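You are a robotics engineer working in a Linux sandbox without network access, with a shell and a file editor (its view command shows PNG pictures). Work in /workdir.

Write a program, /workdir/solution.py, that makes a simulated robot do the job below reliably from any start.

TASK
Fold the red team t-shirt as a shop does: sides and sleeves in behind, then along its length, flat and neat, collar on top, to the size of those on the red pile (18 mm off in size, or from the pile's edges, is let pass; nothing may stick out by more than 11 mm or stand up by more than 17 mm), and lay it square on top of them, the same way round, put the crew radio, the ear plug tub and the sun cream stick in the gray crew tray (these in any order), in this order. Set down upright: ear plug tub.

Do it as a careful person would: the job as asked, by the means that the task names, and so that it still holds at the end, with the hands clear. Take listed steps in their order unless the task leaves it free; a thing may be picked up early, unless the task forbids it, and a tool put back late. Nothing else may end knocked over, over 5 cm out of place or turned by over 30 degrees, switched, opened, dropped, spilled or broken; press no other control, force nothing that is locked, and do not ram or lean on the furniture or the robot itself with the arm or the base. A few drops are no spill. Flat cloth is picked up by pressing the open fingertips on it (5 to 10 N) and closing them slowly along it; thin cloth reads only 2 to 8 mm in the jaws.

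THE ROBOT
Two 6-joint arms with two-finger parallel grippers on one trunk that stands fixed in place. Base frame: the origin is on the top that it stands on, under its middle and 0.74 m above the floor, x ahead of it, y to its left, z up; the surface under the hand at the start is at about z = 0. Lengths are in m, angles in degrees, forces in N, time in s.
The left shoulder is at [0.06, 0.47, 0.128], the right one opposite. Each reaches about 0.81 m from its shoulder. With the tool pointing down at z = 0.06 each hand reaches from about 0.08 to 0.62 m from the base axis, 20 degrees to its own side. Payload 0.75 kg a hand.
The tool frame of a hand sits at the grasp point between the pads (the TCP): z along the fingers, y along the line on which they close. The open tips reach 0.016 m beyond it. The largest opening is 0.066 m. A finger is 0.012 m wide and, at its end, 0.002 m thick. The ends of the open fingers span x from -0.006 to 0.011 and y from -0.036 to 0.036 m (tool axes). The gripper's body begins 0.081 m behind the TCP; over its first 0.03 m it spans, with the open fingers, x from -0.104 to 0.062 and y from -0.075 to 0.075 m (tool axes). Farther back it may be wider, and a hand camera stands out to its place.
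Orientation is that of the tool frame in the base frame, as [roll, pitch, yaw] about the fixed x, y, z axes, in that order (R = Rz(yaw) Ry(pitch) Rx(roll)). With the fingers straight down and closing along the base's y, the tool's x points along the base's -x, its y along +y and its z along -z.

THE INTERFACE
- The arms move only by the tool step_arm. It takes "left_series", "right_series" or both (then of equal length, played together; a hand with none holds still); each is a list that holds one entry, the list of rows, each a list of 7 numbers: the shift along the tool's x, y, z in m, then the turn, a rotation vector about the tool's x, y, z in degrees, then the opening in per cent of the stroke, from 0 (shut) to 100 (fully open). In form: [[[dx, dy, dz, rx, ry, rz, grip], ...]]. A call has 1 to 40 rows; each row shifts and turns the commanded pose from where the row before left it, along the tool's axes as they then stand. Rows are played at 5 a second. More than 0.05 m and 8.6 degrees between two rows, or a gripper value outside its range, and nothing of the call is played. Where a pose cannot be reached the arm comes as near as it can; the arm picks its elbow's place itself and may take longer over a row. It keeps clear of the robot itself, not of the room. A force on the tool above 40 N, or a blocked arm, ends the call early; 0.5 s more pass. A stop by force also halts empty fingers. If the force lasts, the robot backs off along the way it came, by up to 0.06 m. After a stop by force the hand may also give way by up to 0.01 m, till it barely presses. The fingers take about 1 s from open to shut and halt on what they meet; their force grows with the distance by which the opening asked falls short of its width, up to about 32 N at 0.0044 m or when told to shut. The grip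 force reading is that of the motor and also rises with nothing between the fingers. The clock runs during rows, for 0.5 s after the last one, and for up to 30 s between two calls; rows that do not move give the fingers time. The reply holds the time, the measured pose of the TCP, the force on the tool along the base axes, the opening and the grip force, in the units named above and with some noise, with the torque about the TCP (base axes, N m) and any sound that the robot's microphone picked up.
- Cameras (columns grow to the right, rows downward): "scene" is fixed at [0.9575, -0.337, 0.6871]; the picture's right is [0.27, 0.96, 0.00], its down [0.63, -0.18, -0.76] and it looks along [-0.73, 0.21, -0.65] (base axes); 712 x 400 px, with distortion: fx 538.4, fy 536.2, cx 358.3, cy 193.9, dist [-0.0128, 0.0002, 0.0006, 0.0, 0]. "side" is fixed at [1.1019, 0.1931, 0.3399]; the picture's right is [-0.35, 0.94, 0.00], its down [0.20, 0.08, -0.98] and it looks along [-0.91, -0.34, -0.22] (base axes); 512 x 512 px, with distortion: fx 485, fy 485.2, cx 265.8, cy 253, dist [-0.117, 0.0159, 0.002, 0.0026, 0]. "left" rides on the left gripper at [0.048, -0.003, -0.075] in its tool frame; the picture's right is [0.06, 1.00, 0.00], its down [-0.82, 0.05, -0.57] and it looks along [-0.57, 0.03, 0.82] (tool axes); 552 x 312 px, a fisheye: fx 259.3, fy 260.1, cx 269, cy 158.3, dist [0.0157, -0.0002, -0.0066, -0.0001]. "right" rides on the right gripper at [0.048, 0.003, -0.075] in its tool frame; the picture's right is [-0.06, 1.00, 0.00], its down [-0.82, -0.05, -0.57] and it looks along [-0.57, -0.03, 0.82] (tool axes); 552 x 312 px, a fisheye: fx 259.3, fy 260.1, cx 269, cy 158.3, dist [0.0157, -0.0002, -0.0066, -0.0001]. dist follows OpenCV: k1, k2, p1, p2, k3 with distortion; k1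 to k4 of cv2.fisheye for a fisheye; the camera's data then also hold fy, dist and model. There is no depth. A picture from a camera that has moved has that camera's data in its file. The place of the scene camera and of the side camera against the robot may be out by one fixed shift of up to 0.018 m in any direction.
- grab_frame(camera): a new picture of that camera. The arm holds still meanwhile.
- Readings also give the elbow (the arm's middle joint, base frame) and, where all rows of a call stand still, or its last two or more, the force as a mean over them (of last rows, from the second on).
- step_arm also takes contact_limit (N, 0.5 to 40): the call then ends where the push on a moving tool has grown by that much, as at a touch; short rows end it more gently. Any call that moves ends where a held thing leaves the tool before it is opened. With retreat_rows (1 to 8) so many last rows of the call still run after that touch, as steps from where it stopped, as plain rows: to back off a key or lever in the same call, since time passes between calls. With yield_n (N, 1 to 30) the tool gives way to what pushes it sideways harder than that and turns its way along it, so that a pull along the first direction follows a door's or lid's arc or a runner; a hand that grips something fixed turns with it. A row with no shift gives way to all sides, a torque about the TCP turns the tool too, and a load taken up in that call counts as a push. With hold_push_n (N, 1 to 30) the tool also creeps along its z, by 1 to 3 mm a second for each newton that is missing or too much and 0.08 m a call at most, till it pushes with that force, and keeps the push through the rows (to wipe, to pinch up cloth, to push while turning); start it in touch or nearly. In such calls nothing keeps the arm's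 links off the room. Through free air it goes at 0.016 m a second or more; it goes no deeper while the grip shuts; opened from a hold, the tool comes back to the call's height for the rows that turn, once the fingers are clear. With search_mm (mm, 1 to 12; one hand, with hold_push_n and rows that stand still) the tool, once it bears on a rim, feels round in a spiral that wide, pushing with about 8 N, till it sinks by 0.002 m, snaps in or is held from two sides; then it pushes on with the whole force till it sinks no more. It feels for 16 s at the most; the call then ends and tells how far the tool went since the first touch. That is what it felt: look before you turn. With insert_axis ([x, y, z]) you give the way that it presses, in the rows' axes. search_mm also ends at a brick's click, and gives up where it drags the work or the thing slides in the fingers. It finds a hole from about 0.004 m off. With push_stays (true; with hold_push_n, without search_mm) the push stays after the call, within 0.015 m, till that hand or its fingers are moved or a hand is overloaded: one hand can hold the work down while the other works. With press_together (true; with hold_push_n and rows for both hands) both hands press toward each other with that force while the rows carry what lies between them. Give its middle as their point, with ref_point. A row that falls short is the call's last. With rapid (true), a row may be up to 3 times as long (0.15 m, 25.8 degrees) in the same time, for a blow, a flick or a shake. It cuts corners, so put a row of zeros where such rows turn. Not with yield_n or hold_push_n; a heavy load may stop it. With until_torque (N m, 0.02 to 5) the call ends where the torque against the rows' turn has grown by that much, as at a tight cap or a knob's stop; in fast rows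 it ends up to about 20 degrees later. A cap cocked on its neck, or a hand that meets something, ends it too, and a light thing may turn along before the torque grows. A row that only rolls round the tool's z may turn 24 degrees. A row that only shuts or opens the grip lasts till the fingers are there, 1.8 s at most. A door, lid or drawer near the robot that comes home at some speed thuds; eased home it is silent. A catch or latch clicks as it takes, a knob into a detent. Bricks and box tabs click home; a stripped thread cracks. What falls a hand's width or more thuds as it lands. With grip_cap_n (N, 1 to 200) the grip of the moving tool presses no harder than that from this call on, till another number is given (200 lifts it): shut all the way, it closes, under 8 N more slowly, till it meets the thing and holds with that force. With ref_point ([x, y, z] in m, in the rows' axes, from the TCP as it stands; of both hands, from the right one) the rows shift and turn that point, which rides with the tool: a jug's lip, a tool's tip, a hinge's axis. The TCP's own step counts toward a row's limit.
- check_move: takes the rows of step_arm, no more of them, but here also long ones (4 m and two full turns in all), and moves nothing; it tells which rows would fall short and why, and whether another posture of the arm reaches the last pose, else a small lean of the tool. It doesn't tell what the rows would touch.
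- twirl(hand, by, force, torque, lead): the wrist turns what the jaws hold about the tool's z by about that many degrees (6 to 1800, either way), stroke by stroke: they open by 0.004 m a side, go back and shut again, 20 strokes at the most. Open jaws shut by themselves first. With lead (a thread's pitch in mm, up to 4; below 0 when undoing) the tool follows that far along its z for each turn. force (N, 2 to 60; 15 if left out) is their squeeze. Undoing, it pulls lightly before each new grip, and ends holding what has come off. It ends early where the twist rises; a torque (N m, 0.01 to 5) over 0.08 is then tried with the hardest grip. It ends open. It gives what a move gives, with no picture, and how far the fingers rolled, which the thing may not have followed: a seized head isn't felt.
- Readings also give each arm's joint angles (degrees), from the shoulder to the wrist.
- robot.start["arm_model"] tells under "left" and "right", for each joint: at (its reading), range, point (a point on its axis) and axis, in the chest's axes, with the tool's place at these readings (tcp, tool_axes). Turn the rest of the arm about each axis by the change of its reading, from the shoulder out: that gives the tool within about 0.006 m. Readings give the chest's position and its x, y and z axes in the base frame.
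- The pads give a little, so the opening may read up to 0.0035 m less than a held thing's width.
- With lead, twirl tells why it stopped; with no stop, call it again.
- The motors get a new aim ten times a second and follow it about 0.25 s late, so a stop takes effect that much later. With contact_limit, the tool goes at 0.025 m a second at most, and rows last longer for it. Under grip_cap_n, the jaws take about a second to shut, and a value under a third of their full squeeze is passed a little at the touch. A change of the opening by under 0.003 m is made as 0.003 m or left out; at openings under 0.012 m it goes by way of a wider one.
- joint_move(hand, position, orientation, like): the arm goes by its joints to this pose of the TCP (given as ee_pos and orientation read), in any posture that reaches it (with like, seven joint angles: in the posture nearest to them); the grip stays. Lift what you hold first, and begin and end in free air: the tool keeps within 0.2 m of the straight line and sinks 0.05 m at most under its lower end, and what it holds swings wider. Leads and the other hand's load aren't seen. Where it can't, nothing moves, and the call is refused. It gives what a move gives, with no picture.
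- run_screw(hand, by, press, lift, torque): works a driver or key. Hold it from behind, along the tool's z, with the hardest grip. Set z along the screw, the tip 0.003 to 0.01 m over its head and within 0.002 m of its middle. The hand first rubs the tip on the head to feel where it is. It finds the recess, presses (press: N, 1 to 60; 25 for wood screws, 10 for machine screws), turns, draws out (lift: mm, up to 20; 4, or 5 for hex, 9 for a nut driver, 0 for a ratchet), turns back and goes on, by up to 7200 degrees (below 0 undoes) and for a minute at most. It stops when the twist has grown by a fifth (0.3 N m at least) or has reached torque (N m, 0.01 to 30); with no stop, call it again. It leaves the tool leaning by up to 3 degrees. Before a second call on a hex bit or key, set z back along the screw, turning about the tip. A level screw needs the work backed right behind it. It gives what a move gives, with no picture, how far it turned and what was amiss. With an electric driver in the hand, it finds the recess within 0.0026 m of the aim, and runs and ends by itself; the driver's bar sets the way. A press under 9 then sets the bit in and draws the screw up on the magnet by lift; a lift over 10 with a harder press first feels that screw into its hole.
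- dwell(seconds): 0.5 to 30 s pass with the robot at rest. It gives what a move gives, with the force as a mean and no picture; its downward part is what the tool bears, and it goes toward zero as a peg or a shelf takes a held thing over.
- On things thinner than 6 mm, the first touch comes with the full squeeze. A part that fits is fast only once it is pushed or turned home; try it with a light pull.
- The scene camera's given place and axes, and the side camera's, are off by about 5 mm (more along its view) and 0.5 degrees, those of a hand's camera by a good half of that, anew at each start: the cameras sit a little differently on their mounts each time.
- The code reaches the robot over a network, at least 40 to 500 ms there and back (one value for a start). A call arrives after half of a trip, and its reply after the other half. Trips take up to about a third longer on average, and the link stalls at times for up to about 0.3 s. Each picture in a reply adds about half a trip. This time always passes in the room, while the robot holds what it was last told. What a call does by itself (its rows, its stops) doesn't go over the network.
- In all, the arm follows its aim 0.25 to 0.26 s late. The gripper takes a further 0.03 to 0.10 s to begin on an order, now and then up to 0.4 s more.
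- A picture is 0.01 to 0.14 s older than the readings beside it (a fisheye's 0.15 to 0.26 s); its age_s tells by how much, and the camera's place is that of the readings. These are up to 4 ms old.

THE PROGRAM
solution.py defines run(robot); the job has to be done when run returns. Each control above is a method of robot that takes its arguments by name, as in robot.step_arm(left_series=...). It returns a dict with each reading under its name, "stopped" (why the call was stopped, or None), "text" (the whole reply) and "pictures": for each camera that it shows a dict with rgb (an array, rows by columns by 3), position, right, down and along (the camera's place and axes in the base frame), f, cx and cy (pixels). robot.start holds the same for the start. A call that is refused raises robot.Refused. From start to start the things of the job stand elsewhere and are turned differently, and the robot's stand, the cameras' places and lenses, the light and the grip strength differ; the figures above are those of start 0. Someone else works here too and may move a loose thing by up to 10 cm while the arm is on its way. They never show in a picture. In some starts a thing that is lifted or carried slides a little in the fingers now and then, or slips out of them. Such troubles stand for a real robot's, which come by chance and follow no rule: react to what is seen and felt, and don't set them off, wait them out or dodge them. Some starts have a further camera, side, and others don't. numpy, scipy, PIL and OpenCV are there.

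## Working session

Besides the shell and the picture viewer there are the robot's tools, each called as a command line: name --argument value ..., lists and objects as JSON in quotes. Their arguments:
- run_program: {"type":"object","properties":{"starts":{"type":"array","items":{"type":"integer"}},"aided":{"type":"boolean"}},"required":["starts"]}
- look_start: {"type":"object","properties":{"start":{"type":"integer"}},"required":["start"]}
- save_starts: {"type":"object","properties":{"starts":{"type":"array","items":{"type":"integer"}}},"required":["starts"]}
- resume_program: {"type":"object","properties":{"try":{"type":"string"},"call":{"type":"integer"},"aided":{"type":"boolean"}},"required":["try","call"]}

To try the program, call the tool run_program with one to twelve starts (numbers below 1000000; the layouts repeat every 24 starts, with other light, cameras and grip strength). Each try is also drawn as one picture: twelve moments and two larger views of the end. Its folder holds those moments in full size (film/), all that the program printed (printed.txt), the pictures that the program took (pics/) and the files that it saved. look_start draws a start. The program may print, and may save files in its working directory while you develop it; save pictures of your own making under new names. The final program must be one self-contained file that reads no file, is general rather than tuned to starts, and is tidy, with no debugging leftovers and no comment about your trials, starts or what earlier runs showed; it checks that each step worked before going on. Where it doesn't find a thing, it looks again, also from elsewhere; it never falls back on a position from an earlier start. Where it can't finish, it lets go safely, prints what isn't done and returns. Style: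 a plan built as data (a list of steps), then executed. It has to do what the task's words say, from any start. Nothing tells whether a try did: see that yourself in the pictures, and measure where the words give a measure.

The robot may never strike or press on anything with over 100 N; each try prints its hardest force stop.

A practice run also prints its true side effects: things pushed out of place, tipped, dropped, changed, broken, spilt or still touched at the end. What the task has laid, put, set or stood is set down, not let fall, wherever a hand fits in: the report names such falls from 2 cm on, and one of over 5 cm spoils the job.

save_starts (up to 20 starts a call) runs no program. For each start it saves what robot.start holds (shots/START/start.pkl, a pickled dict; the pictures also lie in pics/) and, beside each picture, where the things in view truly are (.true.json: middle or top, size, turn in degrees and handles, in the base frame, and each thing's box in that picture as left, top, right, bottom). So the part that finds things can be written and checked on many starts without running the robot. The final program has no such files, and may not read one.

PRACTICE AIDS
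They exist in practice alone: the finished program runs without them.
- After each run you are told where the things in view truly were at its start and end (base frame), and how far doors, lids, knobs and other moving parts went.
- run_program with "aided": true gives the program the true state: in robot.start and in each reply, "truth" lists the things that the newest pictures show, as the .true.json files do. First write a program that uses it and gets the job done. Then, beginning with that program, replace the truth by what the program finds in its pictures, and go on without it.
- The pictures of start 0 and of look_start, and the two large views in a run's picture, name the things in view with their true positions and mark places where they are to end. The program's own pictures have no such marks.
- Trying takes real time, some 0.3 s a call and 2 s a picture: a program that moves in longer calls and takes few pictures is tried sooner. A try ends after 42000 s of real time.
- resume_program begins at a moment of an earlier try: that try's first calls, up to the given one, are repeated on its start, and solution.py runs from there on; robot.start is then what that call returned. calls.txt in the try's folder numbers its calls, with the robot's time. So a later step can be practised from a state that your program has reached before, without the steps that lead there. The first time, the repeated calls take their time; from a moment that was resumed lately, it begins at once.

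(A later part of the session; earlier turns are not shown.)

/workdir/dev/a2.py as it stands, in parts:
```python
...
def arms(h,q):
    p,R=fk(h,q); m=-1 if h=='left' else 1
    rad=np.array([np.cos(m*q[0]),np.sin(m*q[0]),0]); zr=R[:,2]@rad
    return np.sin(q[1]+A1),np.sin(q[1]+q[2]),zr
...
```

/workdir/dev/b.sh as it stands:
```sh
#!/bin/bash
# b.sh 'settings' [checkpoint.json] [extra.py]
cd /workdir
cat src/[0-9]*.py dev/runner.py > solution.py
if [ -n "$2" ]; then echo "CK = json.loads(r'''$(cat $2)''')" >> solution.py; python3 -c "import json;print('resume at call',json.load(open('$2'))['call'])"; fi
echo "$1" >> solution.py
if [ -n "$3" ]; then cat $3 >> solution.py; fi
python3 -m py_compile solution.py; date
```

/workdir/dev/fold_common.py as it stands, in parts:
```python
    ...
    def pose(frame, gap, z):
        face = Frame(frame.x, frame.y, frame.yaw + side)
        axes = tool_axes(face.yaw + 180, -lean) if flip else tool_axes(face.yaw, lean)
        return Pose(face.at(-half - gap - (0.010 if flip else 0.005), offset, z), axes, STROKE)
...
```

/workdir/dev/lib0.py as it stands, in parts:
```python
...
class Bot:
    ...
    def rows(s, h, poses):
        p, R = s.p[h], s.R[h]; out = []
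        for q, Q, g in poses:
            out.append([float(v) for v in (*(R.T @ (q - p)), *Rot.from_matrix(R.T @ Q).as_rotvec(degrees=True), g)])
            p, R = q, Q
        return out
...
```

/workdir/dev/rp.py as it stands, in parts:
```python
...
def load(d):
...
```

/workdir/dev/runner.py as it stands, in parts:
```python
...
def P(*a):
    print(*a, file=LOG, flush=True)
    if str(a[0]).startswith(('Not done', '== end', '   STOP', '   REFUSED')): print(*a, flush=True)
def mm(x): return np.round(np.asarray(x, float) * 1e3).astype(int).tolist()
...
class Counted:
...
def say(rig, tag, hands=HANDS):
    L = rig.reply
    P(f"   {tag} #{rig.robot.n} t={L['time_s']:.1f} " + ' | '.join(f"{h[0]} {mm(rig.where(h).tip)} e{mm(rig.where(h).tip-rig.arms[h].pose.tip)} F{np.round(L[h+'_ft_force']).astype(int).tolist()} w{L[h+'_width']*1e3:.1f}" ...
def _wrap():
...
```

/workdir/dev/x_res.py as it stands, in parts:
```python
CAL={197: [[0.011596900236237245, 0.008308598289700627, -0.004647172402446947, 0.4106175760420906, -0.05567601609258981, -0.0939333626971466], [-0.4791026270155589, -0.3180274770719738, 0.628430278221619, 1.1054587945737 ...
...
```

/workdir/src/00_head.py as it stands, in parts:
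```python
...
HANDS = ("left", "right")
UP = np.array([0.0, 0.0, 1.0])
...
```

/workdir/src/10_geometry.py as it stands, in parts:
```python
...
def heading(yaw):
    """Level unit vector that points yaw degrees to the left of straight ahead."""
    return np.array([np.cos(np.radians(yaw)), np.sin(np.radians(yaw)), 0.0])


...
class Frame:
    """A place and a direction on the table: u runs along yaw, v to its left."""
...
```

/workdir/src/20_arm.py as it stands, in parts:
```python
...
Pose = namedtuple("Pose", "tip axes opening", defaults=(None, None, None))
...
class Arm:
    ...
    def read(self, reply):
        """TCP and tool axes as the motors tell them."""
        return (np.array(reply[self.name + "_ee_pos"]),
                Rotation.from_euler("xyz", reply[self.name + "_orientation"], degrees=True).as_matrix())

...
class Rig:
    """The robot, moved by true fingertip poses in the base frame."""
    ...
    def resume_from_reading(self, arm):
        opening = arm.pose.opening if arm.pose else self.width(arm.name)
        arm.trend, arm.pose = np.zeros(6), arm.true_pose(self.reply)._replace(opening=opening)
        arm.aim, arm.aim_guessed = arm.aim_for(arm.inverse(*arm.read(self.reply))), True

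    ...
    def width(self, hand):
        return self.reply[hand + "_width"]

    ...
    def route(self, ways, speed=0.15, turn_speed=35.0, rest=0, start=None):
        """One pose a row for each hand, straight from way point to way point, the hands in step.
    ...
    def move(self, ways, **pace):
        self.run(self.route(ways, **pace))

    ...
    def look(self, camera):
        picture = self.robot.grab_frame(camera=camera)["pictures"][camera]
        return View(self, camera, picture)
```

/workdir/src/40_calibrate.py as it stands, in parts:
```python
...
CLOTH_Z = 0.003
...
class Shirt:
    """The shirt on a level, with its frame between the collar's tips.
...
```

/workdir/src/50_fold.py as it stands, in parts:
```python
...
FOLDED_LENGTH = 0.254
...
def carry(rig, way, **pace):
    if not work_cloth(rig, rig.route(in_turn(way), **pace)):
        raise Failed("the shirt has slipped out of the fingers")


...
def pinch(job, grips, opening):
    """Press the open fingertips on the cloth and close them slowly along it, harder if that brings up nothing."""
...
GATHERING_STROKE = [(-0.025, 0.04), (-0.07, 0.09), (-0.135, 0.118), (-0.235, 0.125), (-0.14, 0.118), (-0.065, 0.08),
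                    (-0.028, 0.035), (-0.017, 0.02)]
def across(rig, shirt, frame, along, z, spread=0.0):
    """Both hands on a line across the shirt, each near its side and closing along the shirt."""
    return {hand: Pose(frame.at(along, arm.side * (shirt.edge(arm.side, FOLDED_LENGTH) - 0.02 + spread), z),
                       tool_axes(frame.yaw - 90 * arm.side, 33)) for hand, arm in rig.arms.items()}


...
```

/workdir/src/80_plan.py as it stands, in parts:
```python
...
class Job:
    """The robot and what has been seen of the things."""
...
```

```bash
cd /workdir; for r in 080_start197; do grep -v "TRUE crew\|TRUE gray\|TRUE ear\|TRUE sun" runs/$r/log.txt | cut -c1-260; done; cat > /tmp/v.py <<'EOF'
import pickle,cv2,numpy as np,sys
V=pickle.load(open(f'/workdir/runs/078_start197/v.pkl','rb')); W=pickle.load(open(f'/workdir/runs/080_start197/v.pkl','rb')); rows=[]
for n in ('scene','left','right'):
    rows.append(np.hstack([cv2.resize(c['rgb'][:,:,::-1],(480,270),interpolation=cv2.INTER_AREA) for c in [c for c in V if c['name']==n][:2]+[c for c in W if c['name']==n][:2]]))
cv2.imwrite(f'/workdir/view/a.png',np.vstack(rows))
EOF
python3 /tmp/v.py
```

```text
   left fold #0 t=267.3 l [621, 116, 180] e[0, 0, 0] F[3, -2, -4] w25.7 | r [623, -43, 182] e[0, 0, 0] F[16, 8, 2] w26.5
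   TRUE shirt corners [[609, 136, 151], [434, 168, 40], [439, -53, 43], [655, -15, 75]] own [[430, 10, 53], [426, 104, 51], [490, 18, 55], [503, 105, 53]] neck [430, 68, 50] top 0.185
   TRUE folded team t-shirt [497, 35, 31] 91.0 0
   TRUE folded team t-shirt [497, 39, 10] 90.0 0
   parked #6 t=274.8 l [240, 360, 239] e[0, 0, -1] F[0, 0, 2] w65.8 | r [238, -360, 238] e[-2, 0, -2] F[-1, 0, 1] w66.0
   TRUE shirt corners [[454, 177, 38], [441, -53, 43], [640, -26, 13], [647, 150, 11]] own [[432, 11, 55], [426, 106, 51], [493, 20, 55], [505, 108, 51]] neck [433, 70, 51] top 0.077
   TRUE folded team t-shirt [497, 35, 31] 91.0 0
   TRUE folded team t-shirt [497, 39, 10] 90.0 0
   looked #12 t=279.1 l [347, 149, 200] e[1, 2, 0] F[-5, 7, -4] w65.8 | r [345, -73, 201] e[0, 0, 1] F[-6, -8, -5] w66.0
   TRUE shirt corners [[454, 177, 38], [441, -53, 43], [640, -26, 13], [647, 150, 11]] own [[432, 11, 55], [426, 106, 51], [493, 20, 55], [505, 108, 51]] neck [433, 70, 51] top 0.077
   TRUE folded team t-shirt [497, 35, 31] 91.0 0
   TRUE folded team t-shirt [497, 39, 10] 90.0 0
```

View /workdir/view/a.png

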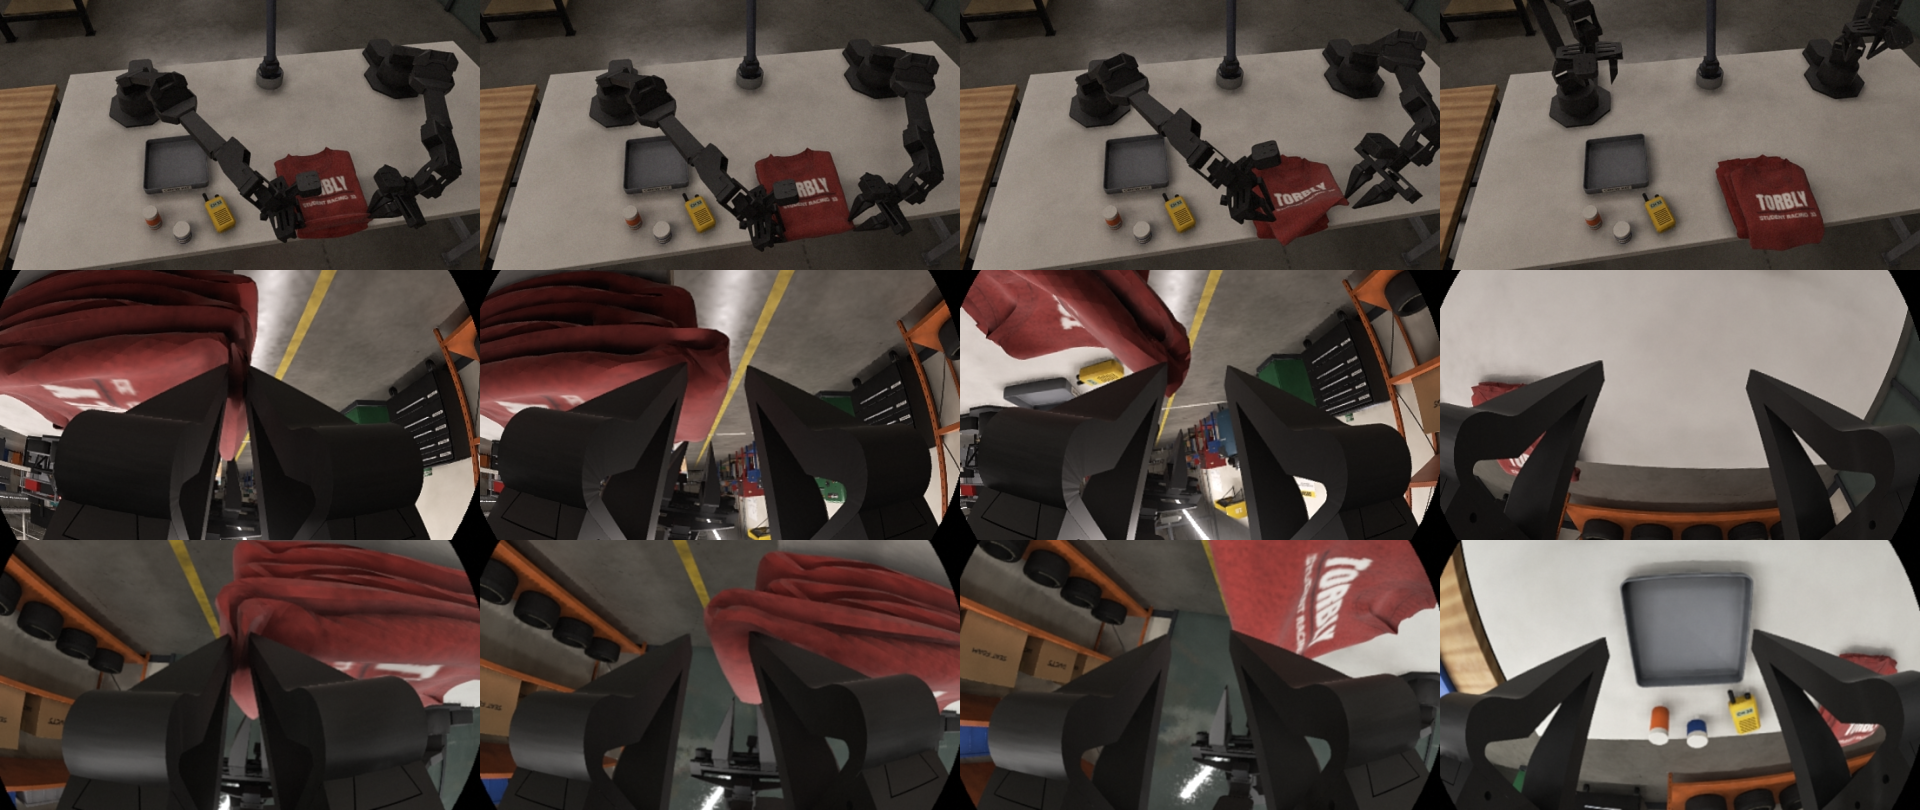

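```bash
cd /workdir; python3 - <<'EOF'
import glob,re,collections,numpy as np,cv2,pickle
W=collections.defaultdict(list)
for d in sorted(glob.glob('runs/0[67]*')):
    try: L=open(d+'/log.txt').read().split('\n== ')
    except Exception: continue
    for b in L:
        m=re.findall(r'work_cloth.*? (\w) \[.*? w(\S+) \| (\w) \[.* w(\S+)',b)
        if m:
            st=b.split()[0]; x=m[-1]; W[st,x[0]].append(float(x[1])); W[st,x[2]].append(float(x[3]))
for k,v in sorted(W.items()): print(k,len(v),dict(sorted(collections.Counter(np.round(v).astype(int).tolist()).items())))
ims=[]
for f in ('113_left','116_left','119_left'):
    im=cv2.imread(f'runs/077_start199/pics/{f}.png')[60:200,130:290]; ims.append(cv2.resize(im,None,fx=3,fy=3,interpolation=cv2.INTER_CUBIC))
V=[c for c in pickle.load(open('runs/079_start199/v.pkl','rb')) if c['name']=='left']; V2=[c for c in pickle.load(open('runs/080_start197/v.pkl','rb')) if c['name']=='left']
for c in (V[0],V[1],V[2],V[3],V2[0]): ims.append(cv2.resize(c['rgb'][40:180,180:340,::-1],None,fx=3,fy=3,interpolation=cv2.INTER_CUBIC))
ims=[(255*(i/255.)**0.6).astype(np.uint8) for i in ims]
cv2.imwrite('view/a.png',np.vstack([np.hstack(ims[:4]),np.hstack(ims[4:])]))
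EOF
```

```text
('==', 'l') 4 {6: 4}
('==', 'r') 4 {6: 1, 7: 3}
('lay', 'l') 92 {2: 1, 3: 4, 4: 17, 5: 26, 6: 35, 7: 8, 40: 1}
('lay', 'r') 92 {3: 2, 4: 12, 5: 17, 6: 40, 7: 19, 8: 1, 33: 1}
('left', 'l') 93 {2: 1, 3: 72, 4: 20}
('left', 'r') 93 {3: 58, 4: 35}
('length', 'l') 93 {2: 1, 3: 2, 4: 23, 5: 20, 6: 26, 7: 20, 8: 1}
('length', 'r') 93 {3: 2, 4: 25, 5: 15, 6: 24, 7: 20, 8: 7}
('right', 'l') 93 {3: 58, 4: 35}
('right', 'r') 93 {2: 2, 3: 72, 4: 19}
```

View /workdir/view/a.png

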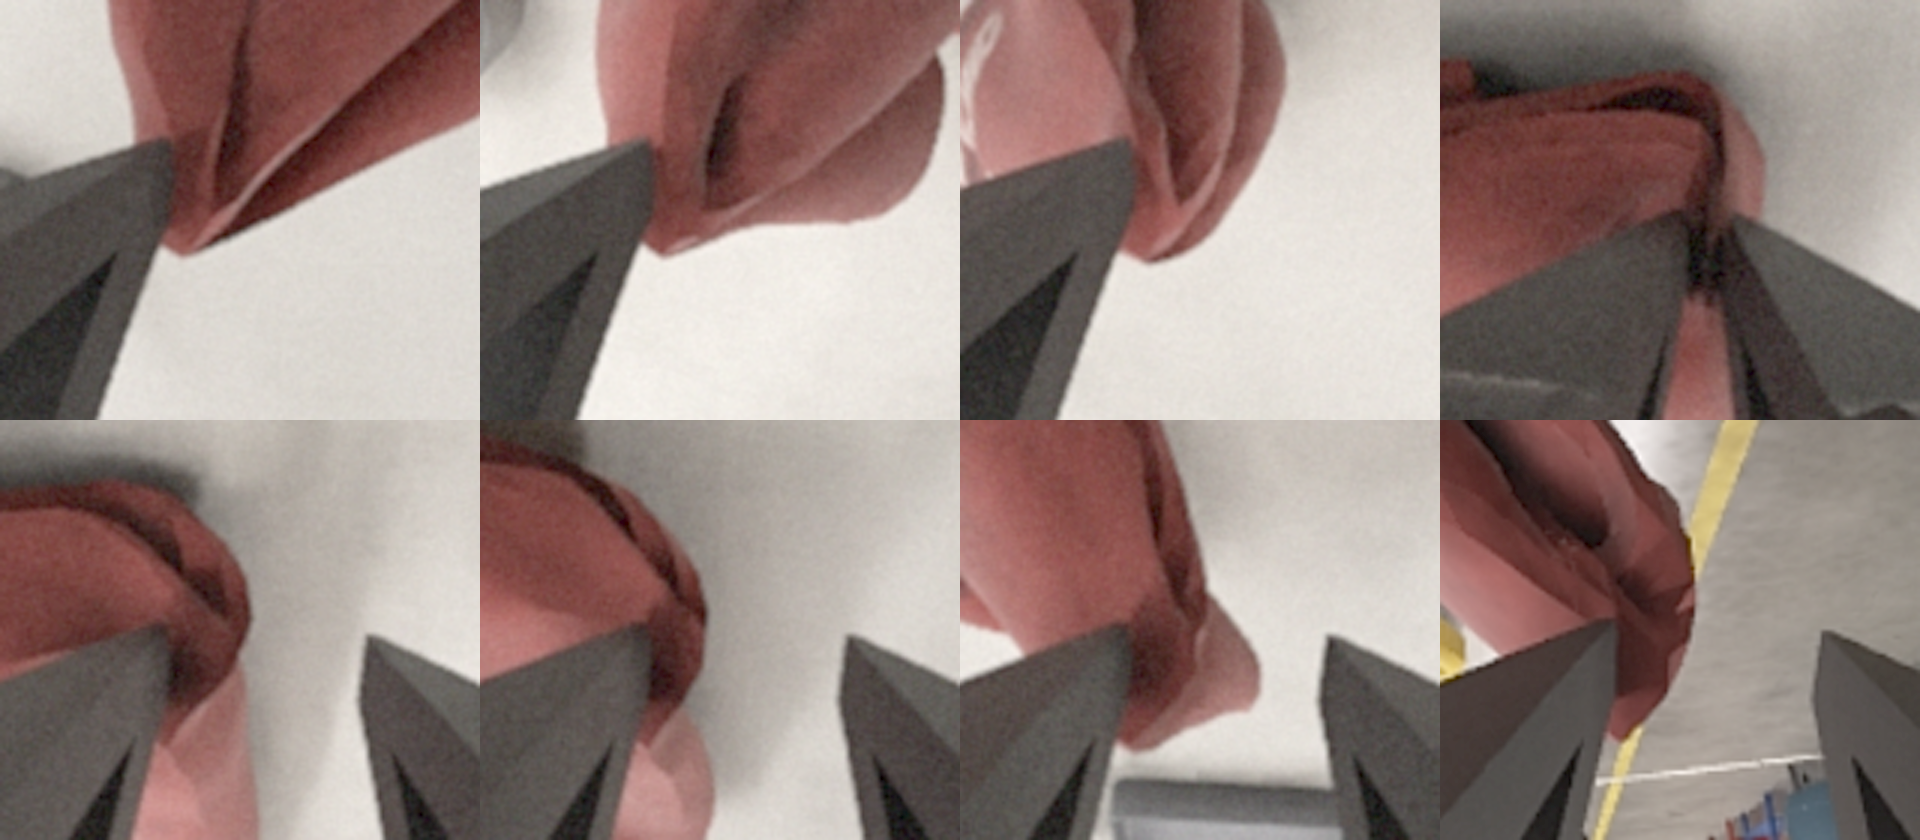

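```bash
cd /workdir && sed -n 1p dev/x_res.py > dev/x_rel.py && cat >> dev/x_rel.py <<'EOF'
def run(robot):
    _wrap(); globals()['VERBOSE'] = False
    s = 197 if robot.start['time_s'] > 200 else 199
    rig = Rig(Counted(robot, 0)); job = Job(rig)
    rig.scene_errors = np.array(CAL[s][0])
    for h, e in zip(HANDS, CAL[s][1:]):
        a = rig.arms[h]; a.errors = np.array(e); rig.resume_from_reading(a); a.pose = a.pose._replace(opening=0)
    base = {h: a.pose for h, a in rig.arms.items()}; out = heading(0)
    def see(tag):
        say(rig, tag); rig.look('left'); rig.look('scene')
        t = [t for t in rig.robot.truth if t['name'] == 'red team t-shirt'][0]; P('   TRUE', [mm(p) for p in t['corners']], t['top_z']); return t['top_z']
    def go(*pts, hands=HANDS, speed=0.12, rest=0, **k):
        rig.run(rig.route({h: [Pose(base[h].tip + u * out + z * UP + v * rig.arms[h].side * heading(90), None, o) for u, v, z, o in pts] for h in hands}, speed=speed, rest=rest), **k)
    try: trial(rig, base, go, see)
    finally: pickle.dump(VIEWS, open('v.pkl', 'wb'))
EOF
cat > /tmp/t.py <<'EOF'
def trial(rig, base, go, see):
    L = ['left']
    def free(tag):
        go((0.02, 0, 0.04, None), hands=L); z = see(tag)
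        if z < 0.05: P('FREE after', tag); return True
        go((0.02, 0, 0.0, None), hands=L)
    go((0, 0, 0, 0.03), rest=3); see('open in place')
    go((0.0, 0.0, 0.08, None), hands=['right'])
    if free('straight up'): return
    go((0.02, 0, 0, 0), hands=L, rest=4); go((0.02, 0, 0, 0.03), hands=L, rest=3)
    if free('reclose'): return
    go((0.02, 0, -0.022, None), (0.02, 0.02, -0.022, None), (0.02, 0.0, -0.022, None), hands=L, speed=0.05)
    if free('press and rub sideways'): return
    go((0.02, 0, -0.022, None), (0.0, 0.0, -0.022, None), hands=L, speed=0.05)
    if free('press and rub inward'): return
    go((0.02, 0, 0.005, 0.06), (0.005, 0, 0.005, 0.02), (0.02, 0, 0.005, 0.06), (0.005, 0, 0.005, 0.03), hands=L, speed=0.25)
    if free('wiggle'): return
    # hold the cloth down with the other hand
    p = base['left'].tip + [-0.012, -0.05, 0]; A = base['right'].axes
    rig.move({'right': [Pose(np.array([*p[:2], 0.06]), A, 0.02), Pose(np.array([*p[:2], 0.0]), A, 0.02)]}, speed=0.08); see('held down')
    go((0.02, 0.01, 0.02, None), (0.02, 0.02, 0.04, None), hands=L, speed=0.05); see('pulled')
    rig.move({'right': [Pose(np.array([*p[:2], 0.08]), A, 0.02)]}, speed=0.08); see('end')
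EOF
cat dev/x_rel.py /tmp/t.py > /tmp/x.py; dev/b.sh "" "" /tmp/x.py
```

```text
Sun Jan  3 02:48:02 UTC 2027
```

resume_program --try "077_start199" --call 87 --aided true

```text
start 199: the program ran to its end; ended at 183 s after 38 calls; force stops 0; side effects: te shirt is still touched; picture: runs/081_start199/film.png
truly, at the start (base frame, m): red team t-shirt middle [0.371, 0.05, 0.002], its own corners (two of the hem, then the upper outer ends) [[0.631, -0.132, 0.002], [0.631, 0.232, 0.003], [0.244, 0.324, 0.003], [0.244, -0.224, 0.003]], the middle of its top edge [0.147, 0.05, 0.002], 100% lying open; crew radio middle [0.572, -0.248, 0.015], turned 88.0 degrees; gray crew tray top [0.385, -0.35, 0.004], turned 90.0 degrees; ear plug tub middle [0.521, -0.332, 0.023], turned 91.0 degrees; sun cream stick middle [0.578, -0.406, 0.035], turned 102.0 degrees; folded team t-shirt middle [0.373, 0.471, 0.031], turned 110.0 degrees; folded team t-shirt middle [0.375, 0.464, 0.01], turned 108.0 degrees; gray crew tray middle [0.385, -0.35, 0.015], turned 90.0 degrees
truly, at the end (base frame, m): red team t-shirt middle [0.252, 0.043, 0.016], its own corners (two of the hem, then the upper outer ends) [[0.297, -0.001, 0.001], [0.29, 0.077, 0.001], [0.211, -0.025, 0.017], [0.202, 0.1, 0.015]], the middle of its top edge [0.123, 0.042, 0.002], 26% lying open; crew radio middle [0.572, -0.248, 0.015], turned 88.0 degrees; gray crew tray top [0.385, -0.35, 0.004], turned 90.0 degrees; ear plug tub middle [0.521, -0.332, 0.023], turned 91.0 degrees; sun cream stick middle [0.578, -0.406, 0.035], turned 102.0 degrees; folded team t-shirt middle [0.373, 0.471, 0.031], turned 110.0 degrees; folded team t-shirt middle [0.375, 0.464, 0.01],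 turned 108.0 degrees; gray crew tray middle [0.385, -0.35, 0.015], turned 90.0 degrees
```

```bash
cd /workdir; cat > dev/rv.py <<'EOF'
import pickle,cv2,numpy as np,sys,glob
d=sorted(glob.glob('/workdir/runs/'+(sys.argv[1] if len(sys.argv)>1 else '')+'*'))[-1]
print(''.join(l[:230]+('\n' if len(l)>230 else '') for l in open(d+'/log.txt')))
V=pickle.load(open(d+'/v.pkl','rb'))
ims=[np.vstack([cv2.resize(a['rgb'][:220,150:400,::-1],(300,264)),cv2.resize(b['rgb'][140:360,330:580,::-1],(300,264))]) for a,b in zip(V[::2],V[1::2])]
while len(ims)%5: ims.append(ims[0]*0)
cv2.imwrite('/workdir/view/a.png',(255*(np.vstack([np.hstack(ims[i:i+5]) for i in range(0,len(ims),5)])/255.)**.75).astype(np.uint8))
EOF
python3 dev/rv.py
```

```text
   open in place #1 t=148.0 l [321, 112, 20] e[2, 0, 0] F[-4, 4, 1] w30.0 | r [325, -32, 22] e[3, 1, 1] F[-3, -2, 2] w29.6
   TRUE [[129, 137, 2], [123, -59, 6], [327, -59, 17], [315, 131, 8]] 0.044
   straight up #5 t=151.3 l [342, 112, 57] e[3, 0, -4] F[0, 0, -6] w30.0 | r [325, -33, 97] e[3, -1, -5] F[1, 1, -4] w29.6
   TRUE [[129, 137, 2], [123, -59, 6], [335, -59, 28], [335, 116, 55]] 0.064
   run #9 t=155.2 l [343, 111, 18] e[4, -1, -2] F[1, -1, 3] w2.0
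   reclose #11 t=158.2 l [342, 111, 57] e[3, 0, -3] F[0, -1, -6] w30.0 | r [326, -32, 100] e[4, 0, -1] F[2, 1, -3] w29.6
   TRUE [[138, 144, 2], [123, -52, 10], [337, -60, 29], [337, 116, 45]] 0.064
   press and rub sideways #16 t=163.4 l [343, 113, 57] e[4, 1, -4] F[0, 0, -6] w30.0 | r [326, -32, 101] e[4, 0, 0] F[1, 2, -2] w29.6
   TRUE [[139, 147, 2], [126, -50, 10], [340, -56, 26], [338, 121, 47]] 0.064
   press and rub inward #21 t=168.2 l [342, 110, 57] e[3, -1, -4] F[-1, 0, -5] w30.0 | r [326, -32, 102] e[4, 1, 1] F[2, 2, -2] w29.6
   TRUE [[132, 141, 11], [124, -52, 9], [340, -56, 23], [332, 123, 48]] 0.063
   wiggle #26 t=172.6 l [342, 111, 57] e[2, -1, -3] F[0, -1, -4] w29.6 | r [326, -32, 103] e[5, 1, 2] F[2, 2, -2] w29.6
   TRUE [[132, 141, 11], [124, -52, 9], [340, -55, 24], [333, 124, 49]] 0.064
   held down #30 t=177.3 l [345, 114, 16] e[6, 2, -4] F[1, 1, 3] w29.6 | r [315, 66, 10] e[8, 4, 10] F[-1, -2, 12] w19.6
   TRUE [[136, 144, 3], [127, -50, 15], [346, -50, 21], [336, 129, 11]] 0.043
   pulled #33 t=179.8 l [338, 127, 54] e[-2, -5, -6] F[7, -11, -7] w29.6 | r [314, 68, 10] e[6, 6, 10] F[-1, -3, 10] w19.2
   TRUE [[331, 129, 51], [135, 142, 3], [132, -55, 13], [353, -41, 20]] 0.059
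   end #36 t=182.2 l [342, 131, 57] e[2, -1, -3] F[5, -5, -4] w29.6 | r [309, 62, 75] e[2, 0, -5] F[-1, 0, -6] w19.6
   TRUE [[335, 133, 53], [131, 139, 2], [137, -58, 11], [356, -35, 20]] 0.062
```

```bash
cd /workdir; cat > /tmp/t.py <<'EOF'
def trial(rig, base, go, see):
    see('pinched'); P(rig.reply['text'])
    go((0, 0, 0, 0.03), rest=3); see('open in place')
    go((0.0, 0.0, 0.05, None)); see('lifted')
EOF
cat dev/x_rel.py /tmp/t.py > /tmp/x.py; dev/b.sh "" "" /tmp/x.py
```

```text
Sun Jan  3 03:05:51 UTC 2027
```

resume_program --try "077_start199" --call 86 --aided true

```text
start 199: the program ran to its end; ended at 147 s after 8 calls; force stops 0; side effects: none; picture: runs/082_start199/film.png
truly, at the start (base frame, m): red team t-shirt middle [0.371, 0.05, 0.002], its own corners (two of the hem, then the upper outer ends) [[0.631, -0.132, 0.002], [0.631, 0.232, 0.003], [0.244, 0.324, 0.003], [0.244, -0.224, 0.003]], the middle of its top edge [0.147, 0.05, 0.002], 100% lying open; crew radio middle [0.572, -0.248, 0.015], turned 88.0 degrees; gray crew tray top [0.385, -0.35, 0.004], turned 90.0 degrees; ear plug tub middle [0.521, -0.332, 0.023], turned 91.0 degrees; sun cream stick middle [0.578, -0.406, 0.035], turned 102.0 degrees; folded team t-shirt middle [0.373, 0.471, 0.031], turned 110.0 degrees; folded team t-shirt middle [0.375, 0.464, 0.01], turned 108.0 degrees; gray crew tray middle [0.385, -0.35, 0.015], turned 90.0 degrees
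truly, at the end (base frame, m): red team t-shirt middle [0.323, 0.035, 0.008], its own corners (two of the hem, then the upper outer ends) [[0.557, -0.005, 0.002], [0.557, 0.068, 0.001], [0.202, -0.03, 0.005], [0.203, 0.097, 0.001]], the middle of its top edge [0.125, 0.038, 0.002], 47% lying open; crew radio middle [0.572, -0.248, 0.015], turned 88.0 degrees; gray crew tray top [0.385, -0.35, 0.004], turned 90.0 degrees; ear plug tub middle [0.521, -0.332, 0.023], turned 91.0 degrees; sun cream stick middle [0.578, -0.406, 0.035], turned 102.0 degrees; gray crew tray middle [0.385, -0.35, 0.015], turned 90.0 degrees; folded team t-shirt middle [0.373, 0.471, 0.031], turned 110.0 degrees; folded team t-shirt middle [0.375, 0.464, 0.01], turned 108.0 degrees
```

```bash
cd /workdir; python3 dev/rv.py
```

```text
   pinched #0 t=141.6 l [338, 110, 11] e[0, 0, 0] F[0, -1, -4] w4.0 | r [341, -30, 13] e[0, 0, 0] F[1, 1, -4] w7.6
   TRUE [[553, 135, 3], [137, 138, 4], [135, -62, 14], [550, -68, 10]] 0.032
time_s: 141.6
left_ee_pos: [0.3433, 0.1178, 0.0288]
left_orientation: [-178.1, 34.6, 96.0]
left_ft_force: [-0.4, -1.4, -4.5]
left_wrist_torque: [-0.04, -0.18, 0.18]
left_width: 0.004
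left_grip_force: 33.0
left_joint angles: [40.6, 17.3, 0.0, 115.4, 50.6, 32.4, -84.2]
left_elbow: [0.171, 0.3751, 0.397]
right_ee_pos: [0.3419, -0.0441, 0.0253]
right_orientation: [-179.5, 32.8, -86.3]
right_ft_force: [0.6, 1.1, -4.5]
right_wrist_torque: [0.11, -0.09, -0.14]
right_width: 0.0076
right_grip_force: 8.8
right_joint angles: [47.9, 26.3, 0.0, 99.9, 40.1, 36.3, -74.9]
right_elbow: [0.185, -0.3321, 0.3711]
left joints allow a turn about the tool's z of: [90.0, -260.0]
right joints allow a turn about the tool's z of: [250.0, -100.0]
chest position: [0.0001, -0.0, 0.1281]
chest axes: [[1.0, 0.0, 0.0], [0.0, 1.0, 0.0], [0.0, 0.0, 1.0]]
   open in place #3 t=144.2 l [338, 109, 13] e[0, -1, 1] F[3, -3, 0] w30.4 | r [341, -30, 14] e[0, 0, 1] F[2, 3, -3] w29.6
   TRUE [[553, 135, 3], [136, 138, 4], [134, -62, 14], [550, -69, 9]] 0.033
   lifted #6 t=146.2 l [338, 109, 68] e[1, -1, 7] F[-1, -1, -5] w30.4 | r [343, -29, 70] e[2, 1, 7] F[1, 0, -5] w29.6
   TRUE [[553, 135, 3], [136, 138, 4], [134, -62, 14], [550, -69, 9]] 0.033
```

View /workdir/view/a.png

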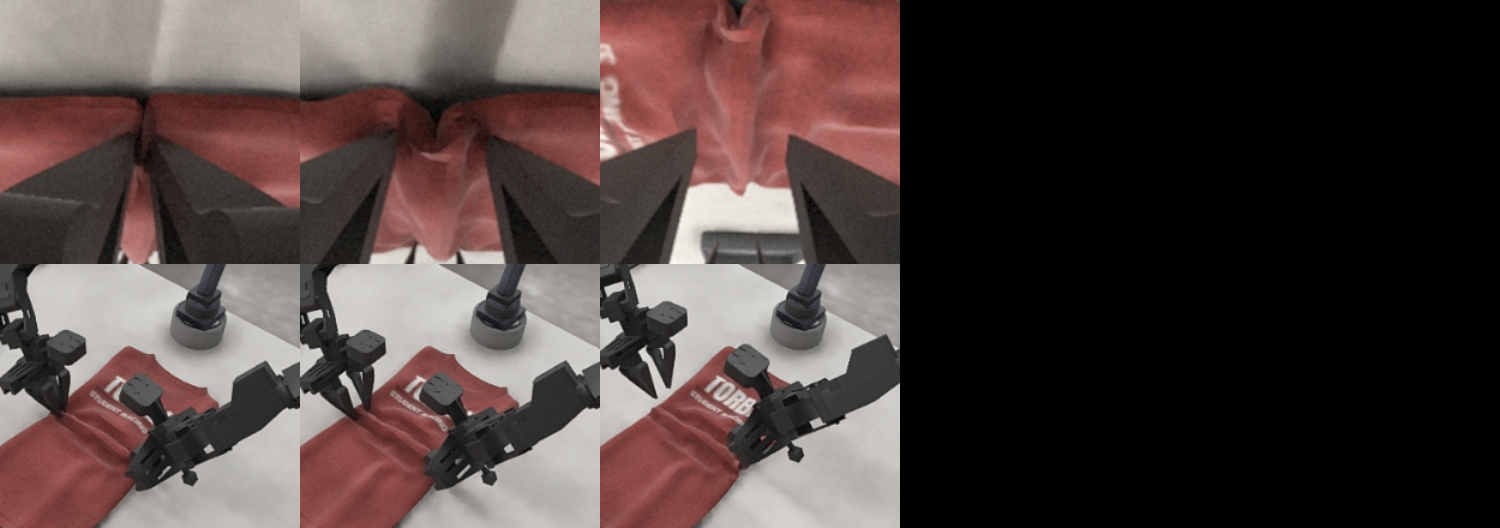

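```bash
cd /workdir && grep -rl "grip_force\|gf" runs/*/log.txt runs/*/printed.txt 2>/dev/null | head -30; grep -h "STOP" runs/07[2-6]*/log.txt | cut -c1-330 | head -20; grep -n "grip_force" dev/*.py | head
```

```text
runs/045_start105/log.txt
runs/049_start105/log.txt
runs/050_start105/log.txt
runs/051_start122/log.txt
runs/052_start128/log.txt
runs/055_start144/log.txt
runs/056_start133/log.txt
runs/060_start146/log.txt
runs/061_start146/log.txt
runs/064_start146/log.txt
runs/065_start150/log.txt
runs/065_start158/log.txt
runs/068_start151/log.txt
runs/068_start162/log.txt
runs/069_start147/log.txt
runs/069_start148/log.txt
runs/069_start156/log.txt
runs/069_start164/log.txt
runs/069_start165/log.txt
runs/069_start166/log.txt
runs/070_start155/log.txt
runs/070_start156/log.txt
runs/070_start167/log.txt
runs/070_start173/log.txt
runs/070_start177/log.txt
runs/070_start181/log.txt
runs/071_start170/log.txt
runs/071_start171/log.txt
runs/071_start172/log.txt
runs/071_start173/log.txt
   STOP 84 step_arm stopped in row 9 (left hand): the held thing left the tool; the commanded pose is now the measured one | time_s: 163.4 left_ee_pos: [0.3456, 0.1271, 0.0202] left_orientation: [176.8, 33.8, 86.6] left_ft_force: [0.0, 0.2, 3.1] left_wrist_torque: [0.03, -0.03, -0.05] left_width: 0.0151 left_grip_force: 0.0 left
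   STOP 136 step_arm stopped in row 7 (left hand): the held thing left the tool; the commanded pose is now the measured one | time_s: 250.1 left_ee_pos: [0.3147, 0.1214, 0.0246] left_orientation: [177.7, 33.4, 85.7] left_ft_force: [-1.4, 1.4, 3.9] left_wrist_torque: [0.1, -0.11, 0.0] left_width: 0.0172 left_grip_force: 2.4 left_
   STOP 136 step_arm stopped in row 7 (right hand): the held thing left the tool; the commanded pose is now the measured one | time_s: 239.9 left_ee_pos: [0.3319, 0.1226, 0.0275] left_orientation: [179.0, 35.2, 89.8] left_ft_force: [-0.2, 0.7, 3.5] left_wrist_torque: [0.08, -0.03, 0.01] left_width: 0.0196 left_grip_force: 0.7 le
   STOP 131 step_arm stopped in row 7 (right hand): the held thing left the tool; the commanded pose is now the measured one | time_s: 238.1 left_ee_pos: [0.3282, 0.0982, 0.0276] left_orientation: [-179.8, 35.4, 91.8] left_ft_force: [0.1, 0.0, 2.8] left_wrist_torque: [0.06, -0.09, 0.09] left_width: 0.0194 left_grip_force: 0.7 le
   STOP 90 step_arm stopped in row 9 (right hand): the held thing left the tool; the commanded pose is now the measured one | time_s: 139.0 left_ee_pos: [0.3394, 0.1249, 0.0274] left_orientation: [-174.3, 35.8, 98.7] left_ft_force: [0.0, -0.1, 3.8] left_wrist_torque: [0.07, -0.09, -0.03] left_width: 0.0154 left_grip_force: 0.4 l
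   STOP 84 step_arm stopped in row 9 (left hand): the held thing left the tool; the commanded pose is now the measured one | time_s: 144.2 left_ee_pos: [0.3384, 0.1266, 0.0232] left_orientation: [-178.4, 34.7, 92.3] left_ft_force: [-3.4, 1.3, 1.5] left_wrist_torque: [0.02, -0.15, 0.14] left_width: 0.015 left_grip_force: 0.6 left
   STOP 90 step_arm stopped in row 9 (right hand): the held thing left the tool; the commanded pose is now the measured one | time_s: 132.0 left_ee_pos: [0.3363, 0.1209, 0.0206] left_orientation: [176.2, 33.8, 87.3] left_ft_force: [0.1, 0.5, 3.0] left_wrist_torque: [0.04, -0.03, -0.03] left_width: 0.0129 left_grip_force: 2.4 lef
   STOP 136 step_arm stopped in row 7 (right hand): the held thing left the tool; the commanded pose is now the measured one | time_s: 231.8 left_ee_pos: [0.3224, 0.117, 0.0233] left_orientation: [-179.8, 33.1, 90.3] left_ft_force: [0.6, -0.1, 3.4] left_wrist_torque: [-0.02, 0.08, -0.06] left_width: 0.0199 left_grip_force: 0.0 l
   STOP 84 step_arm stopped in row 9 (right hand): the held thing left the tool; the commanded pose is now the measured one | time_s: 168.5 left_ee_pos: [0.3399, 0.1013, 0.0205] left_orientation: [177.9, 33.8, 88.6] left_ft_force: [1.3, 0.2, 3.3] left_wrist_torque: [0.0, 0.07, -0.07] left_width: 0.0157 left_grip_force: 0.3 left_
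   STOP 134 step_arm stopped in row 7 (left hand): the held thing left the tool; the commanded pose is now the measured one | time_s: 287.8 left_ee_pos: [0.3184, 0.1002, 0.0233] left_orientation: [178.4, 33.7, 89.5] left_ft_force: [0.2, 1.2, 3.6] left_wrist_torque: [0.04, 0.12, -0.06] left_width: 0.019 left_grip_force: 0.4 left_
   STOP 84 step_arm stopped in row 9 (right hand): the held thing left the tool; the commanded pose is now the measured one | time_s: 140.6 left_ee_pos: [0.3359, 0.1283, 0.024] left_orientation: [178.4, 35.0, 89.9] left_ft_force: [-0.7, 1.1, 3.8] left_wrist_torque: [0.04, 0.08, -0.14] left_width: 0.0156 left_grip_force: 0.1 left
   STOP 84 step_arm stopped in row 9 (left hand): the held thing left the tool; the commanded pose is now the measured one | time_s: 140.9 left_ee_pos: [0.3398, 0.1248, 0.0198] left_orientation: [176.5, 33.5, 86.9] left_ft_force: [1.0, -0.4, 4.0] left_wrist_torque: [0.04, 0.01, -0.08] left_width: 0.0149 left_grip_force: 0.1 left
   STOP 84 step_arm stopped in row 9 (right hand): the held thing left the tool; the commanded pose is now the measured one | time_s: 118.7 left_ee_pos: [0.3395, 0.1235, 0.0241] left_orientation: [178.9, 35.1, 88.5] left_ft_force: [-1.0, 1.4, 3.3] left_wrist_torque: [0.07, -0.13, 0.01] left_width: 0.0158 left_grip_force: 0.0 lef
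   STOP 84 step_arm stopped in row 9 (right hand): the held thing left the tool; the commanded pose is now the measured one | time_s: 129.2 left_ee_pos: [0.3319, 0.1164, 0.019] left_orientation: [178.8, 33.0, 87.3] left_ft_force: [-0.7, 1.4, 2.9] left_wrist_torque: [0.08, -0.15, 0.04] left_width: 0.013 left_grip_force: 1.6 left_
   STOP 84 step_arm stopped in row 8 (left hand): the held thing left the tool; the commanded pose is now the measured one | time_s: 132.0 left_ee_pos: [0.3309, 0.1228, 0.0216] left_orientation: [177.8, 34.2, 91.1] left_ft_force: [-1.1, 1.6, 2.5] left_wrist_torque: [0.06, -0.15, 0.07] left_width: 0.0222 left_grip_force: 0.1 left
   STOP 84 step_arm stopped in row 9 (left hand): the held thing left the tool; the commanded pose is now the measured one | time_s: 141.3 left_ee_pos: [0.3412, 0.126, 0.0242] left_orientation: [178.4, 35.0, 89.4] left_ft_force: [0.5, 1.0, 4.4] left_wrist_torque: [0.0, 0.11, -0.1] left_width: 0.0154 left_grip_force: 0.0 left_joi
   STOP 84 step_arm stopped in row 8 (right hand): the held thing left the tool; the commanded pose is now the measured one | time_s: 130.0 left_ee_pos: [0.3392, 0.1232, 0.0202] left_orientation: [176.5, 33.6, 87.1] left_ft_force: [0.1, -0.1, 3.0] left_wrist_torque: [0.02, -0.01, -0.06] left_width: 0.0202 left_grip_force: 1.0 le
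   STOP 90 step_arm stopped in row 9 (right hand): the held thing left the tool; the commanded pose is now the measured one | time_s: 146.2 left_ee_pos: [0.3436, 0.1192, 0.0266] left_orientation: [-178.8, 36.3, 96.5] left_ft_force: [1.7, -0.1, 4.0] left_wrist_torque: [0.07, 0.07, -0.1] left_width: 0.0148 left_grip_force: 0.2 lef
   STOP 136 step_arm stopped in row 5 (left hand): the force on the tool passed its limit at 40 N (the readings are from after the stop); the commanded pose is now the measured one | time_s: 245.6 left_ee_pos: [0.3168, 0.1033, 0.0272] left_orientation: [-177.4, 35.4, 94.0] left_ft_force: [0.7, -1.7, -2.2] left_wrist_torque: [-0.
   STOP 136 step_arm stopped in row 7 (left hand): the held thing left the tool; the commanded pose is now the measured one | time_s: 232.6 left_ee_pos: [0.3182, 0.116, 0.0224] left_orientation: [179.0, 33.0, 87.3] left_ft_force: [0.5, 1.0, 3.0] left_wrist_torque: [0.02, -0.13, 0.05] left_width: 0.0175 left_grip_force: 1.6 left_
dev/dbg.py:7:        print(f"{tag:9s} t={L['time_s']:.1f} rt={time.time()-T0:.0f} {h[0]} tip={np.round(w.tip*1e3,1)} err={np.round((w.tip-a.pose.tip)*1e3,1)} rerr={np.round(turn_of(w.axes@a.pose.axes.T),1)} F={L[h+'_ft_force']} w={L[h+'_width']} g={L[h+'_grip_force']}")
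dev/fold_common.py:19:    if min(rig.reply[h + '_grip_force'] for h in grips) < 12:
dev/lib0.py:62:            print(f"{tag:10s} t={L['time_s']:.1f} rt={time.time()-s.t0:.0f} {h[0]} p={np.round(p,4)} err={np.round((p-s.p[h])*1e3,1)} rerr={np.round(Rot.from_matrix(R@s.R[h].T).as_rotvec(degrees=True),1)} F={L[h+'_ft_force']} w={L[h+'_width']} g={L[h+'_grip_force']}")
```

```bash
cd /workdir; cat > /tmp/t.py <<'EOF'
def catch_up(rig):
    """evolve aim and trend as the original pinch did"""
    shirt = Shirt(Frame(.086, .036, 1.2), .491, {-1: np.array([.098, .091, .102]), 1: np.array([.099, .090, .103])})
    real = rig.robot; reply = dict(rig.reply, stopped=None)
    class Mute:
        n = 0
        def step_arm(s, **k): return reply
    g = globals(); keep = g['check_unmoved'], Rig.look; g['check_unmoved'] = lambda *a: None; Rig.look = lambda *a: None
    rig.robot = Mute(); pinch(Job(rig), across(rig, shirt, shirt.frame, FOLDED_LENGTH, CLOTH_Z), 0.05); rig.robot = real
    g['check_unmoved'], Rig.look = keep
    return shirt
def gf(rig, tag): P('   GRIP', tag, [(rig.width(h), rig.reply[h + '_grip_force']) for h in HANDS])
def trial(rig, base, go, see):
    shirt = catch_up(rig); frame = shirt.frame; gf(rig, 'start'); say(rig, 'start')
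    if CAP:
        rig.run({h: [a.pose._replace(tip=a.pose.tip + 0.0003 * UP)] * 2 for h, a in rig.arms.items()}, grip_cap_n=CAP); gf(rig, 'capped')
    carry(rig, [across(rig, shirt, frame, FOLDED_LENGTH + along, z, SPREAD) for along, z in GATHERING_STROKE], speed=0.17); gf(rig, 'carried'); see('carried')
    base.update({h: a.pose for h, a in rig.arms.items()})
    go((0.004, 0, 0, 0.019), (0.012, 0, 0, 0.026), (0.022, 0, 0.006, None), (0.03, 0, 0.04, None)); see('left'); gf(rig, 'left')
EOF
cat dev/x_rel.py /tmp/t.py > dev/x_rel2.py; dev/b.sh "CAP=0; SPREAD=0.002" "" dev/x_rel2.py
```

```text
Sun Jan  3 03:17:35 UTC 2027
```

resume_program --try "077_start199" --call 86 --aided true

```text
start 199: the program ran to its end; ended at 149 s after 6 calls; force stops 0; side effects: te shirt is still touched; picture: runs/083_start199/film.png
truly, at the start (base frame, m): red team t-shirt middle [0.371, 0.05, 0.002], its own corners (two of the hem, then the upper outer ends) [[0.631, -0.132, 0.002], [0.631, 0.232, 0.003], [0.244, 0.324, 0.003], [0.244, -0.224, 0.003]], the middle of its top edge [0.147, 0.05, 0.002], 100% lying open; crew radio middle [0.572, -0.248, 0.015], turned 88.0 degrees; gray crew tray top [0.385, -0.35, 0.004], turned 90.0 degrees; ear plug tub middle [0.521, -0.332, 0.023], turned 91.0 degrees; sun cream stick middle [0.578, -0.406, 0.035], turned 102.0 degrees; folded team t-shirt middle [0.373, 0.471, 0.031], turned 110.0 degrees; folded team t-shirt middle [0.375, 0.464, 0.01], turned 108.0 degrees; gray crew tray middle [0.385, -0.35, 0.015], turned 90.0 degrees
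truly, at the end (base frame, m): red team t-shirt middle [0.249, 0.033, 0.019], its own corners (two of the hem, then the upper outer ends) [[0.294, -0.01, 0.001], [0.293, 0.066, 0.001], [0.203, -0.029, 0.016], [0.204, 0.097, 0.013]], the middle of its top edge [0.119, 0.041, 0.002], 26% lying open; crew radio middle [0.572, -0.248, 0.015], turned 88.0 degrees; gray crew tray top [0.385, -0.35, 0.004], turned 90.0 degrees; ear plug tub middle [0.521, -0.332, 0.023], turned 91.0 degrees; sun cream stick middle [0.578, -0.406, 0.035], turned 102.0 degrees; gray crew tray middle [0.385, -0.35, 0.015], turned 90.0 degrees; folded team t-shirt middle [0.373, 0.471, 0.031], turned 110.0 degrees; folded team t-shirt middle [0.375, 0.464, 0.01], turned 108.0 degrees
```

```bash
cd /workdir; python3 dev/rv.py; dev/b.sh "CAP=10; SPREAD=0.002" "" dev/x_rel2.py
```

```text
   work_cloth #0 t=141.6 l [338, 110, 11] e[-1, -2, 0] F[0, -1, -4] w4.0 | r [341, -30, 13] e[0, 0, 2] F[1, 1, -4] w7.6
   GRIP start [(0.004, 33.0), (0.0076, 8.8)]
   start #0 t=141.6 l [338, 110, 11] e[-1, -2, 0] F[0, -1, -4] w4.0 | r [341, -30, 13] e[0, 0, 2] F[1, 1, -4] w7.6
   work_cloth #1 t=146.1 l [318, 111, 20] e[-3, -2, 0] F[-4, 4, 2] w4.0 | r [323, -33, 22] e[-2, -1, 2] F[-5, -4, 3] w7.6
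   GRIP carried [(0.004, 33.3), (0.0076, 8.6)]
   carried #1 t=146.1 l [318, 111, 20] e[-3, -2, 0] F[-4, 4, 2] w4.0 | r [323, -33, 22] e[-2, -1, 2] F[-5, -4, 3] w7.6
   TRUE [[318, 129, 9], [128, 135, 3], [126, -61, 6], [326, -59, 16]] 0.045
   left #4 t=148.6 l [349, 111, 59] e[-3, -2, -1] F[0, 0, -4] w25.6 | r [354, -34, 61] e[0, -2, 1] F[-1, 1, -5] w26.4
   TRUE [[131, 138, 2], [127, -59, 8], [341, -60, 26], [342, 116, 46]] 0.066
   GRIP left [(0.0256, 0.6), (0.0264, 0.1)]

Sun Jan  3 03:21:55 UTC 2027
```

resume_program --try "077_start199" --call 86 --aided true

```text
start 199: the program ran to its end; ended at 151 s after 7 calls; force stops 0; side effects: none; picture: runs/084_start199/film.png
truly, at the start (base frame, m): red team t-shirt middle [0.371, 0.05, 0.002], its own corners (two of the hem, then the upper outer ends) [[0.631, -0.132, 0.002], [0.631, 0.232, 0.003], [0.244, 0.324, 0.003], [0.244, -0.224, 0.003]], the middle of its top edge [0.147, 0.05, 0.002], 100% lying open; crew radio middle [0.572, -0.248, 0.015], turned 88.0 degrees; gray crew tray top [0.385, -0.35, 0.004], turned 90.0 degrees; ear plug tub middle [0.521, -0.332, 0.023], turned 91.0 degrees; sun cream stick middle [0.578, -0.406, 0.035], turned 102.0 degrees; folded team t-shirt middle [0.373, 0.471, 0.031], turned 110.0 degrees; folded team t-shirt middle [0.375, 0.464, 0.01], turned 108.0 degrees; gray crew tray middle [0.385, -0.35, 0.015], turned 90.0 degrees
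truly, at the end (base frame, m): red team t-shirt middle [0.245, 0.031, 0.016], its own corners (two of the hem, then the upper outer ends) [[0.29, -0.015, 0.001], [0.29, 0.065, 0.001], [0.2, -0.033, 0.016], [0.199, 0.094, 0.013]], the middle of its top edge [0.117, 0.039, 0.002], 26% lying open; crew radio middle [0.572, -0.248, 0.015], turned 88.0 degrees; gray crew tray top [0.385, -0.35, 0.004], turned 90.0 degrees; ear plug tub middle [0.521, -0.332, 0.023], turned 91.0 degrees; sun cream stick middle [0.578, -0.406, 0.035], turned 102.0 degrees; gray crew tray middle [0.385, -0.35, 0.015], turned 90.0 degrees; folded team t-shirt middle [0.373, 0.471, 0.031], turned 110.0 degrees; folded team t-shirt middle [0.375, 0.464, 0.01], turned 108.0 degrees
```

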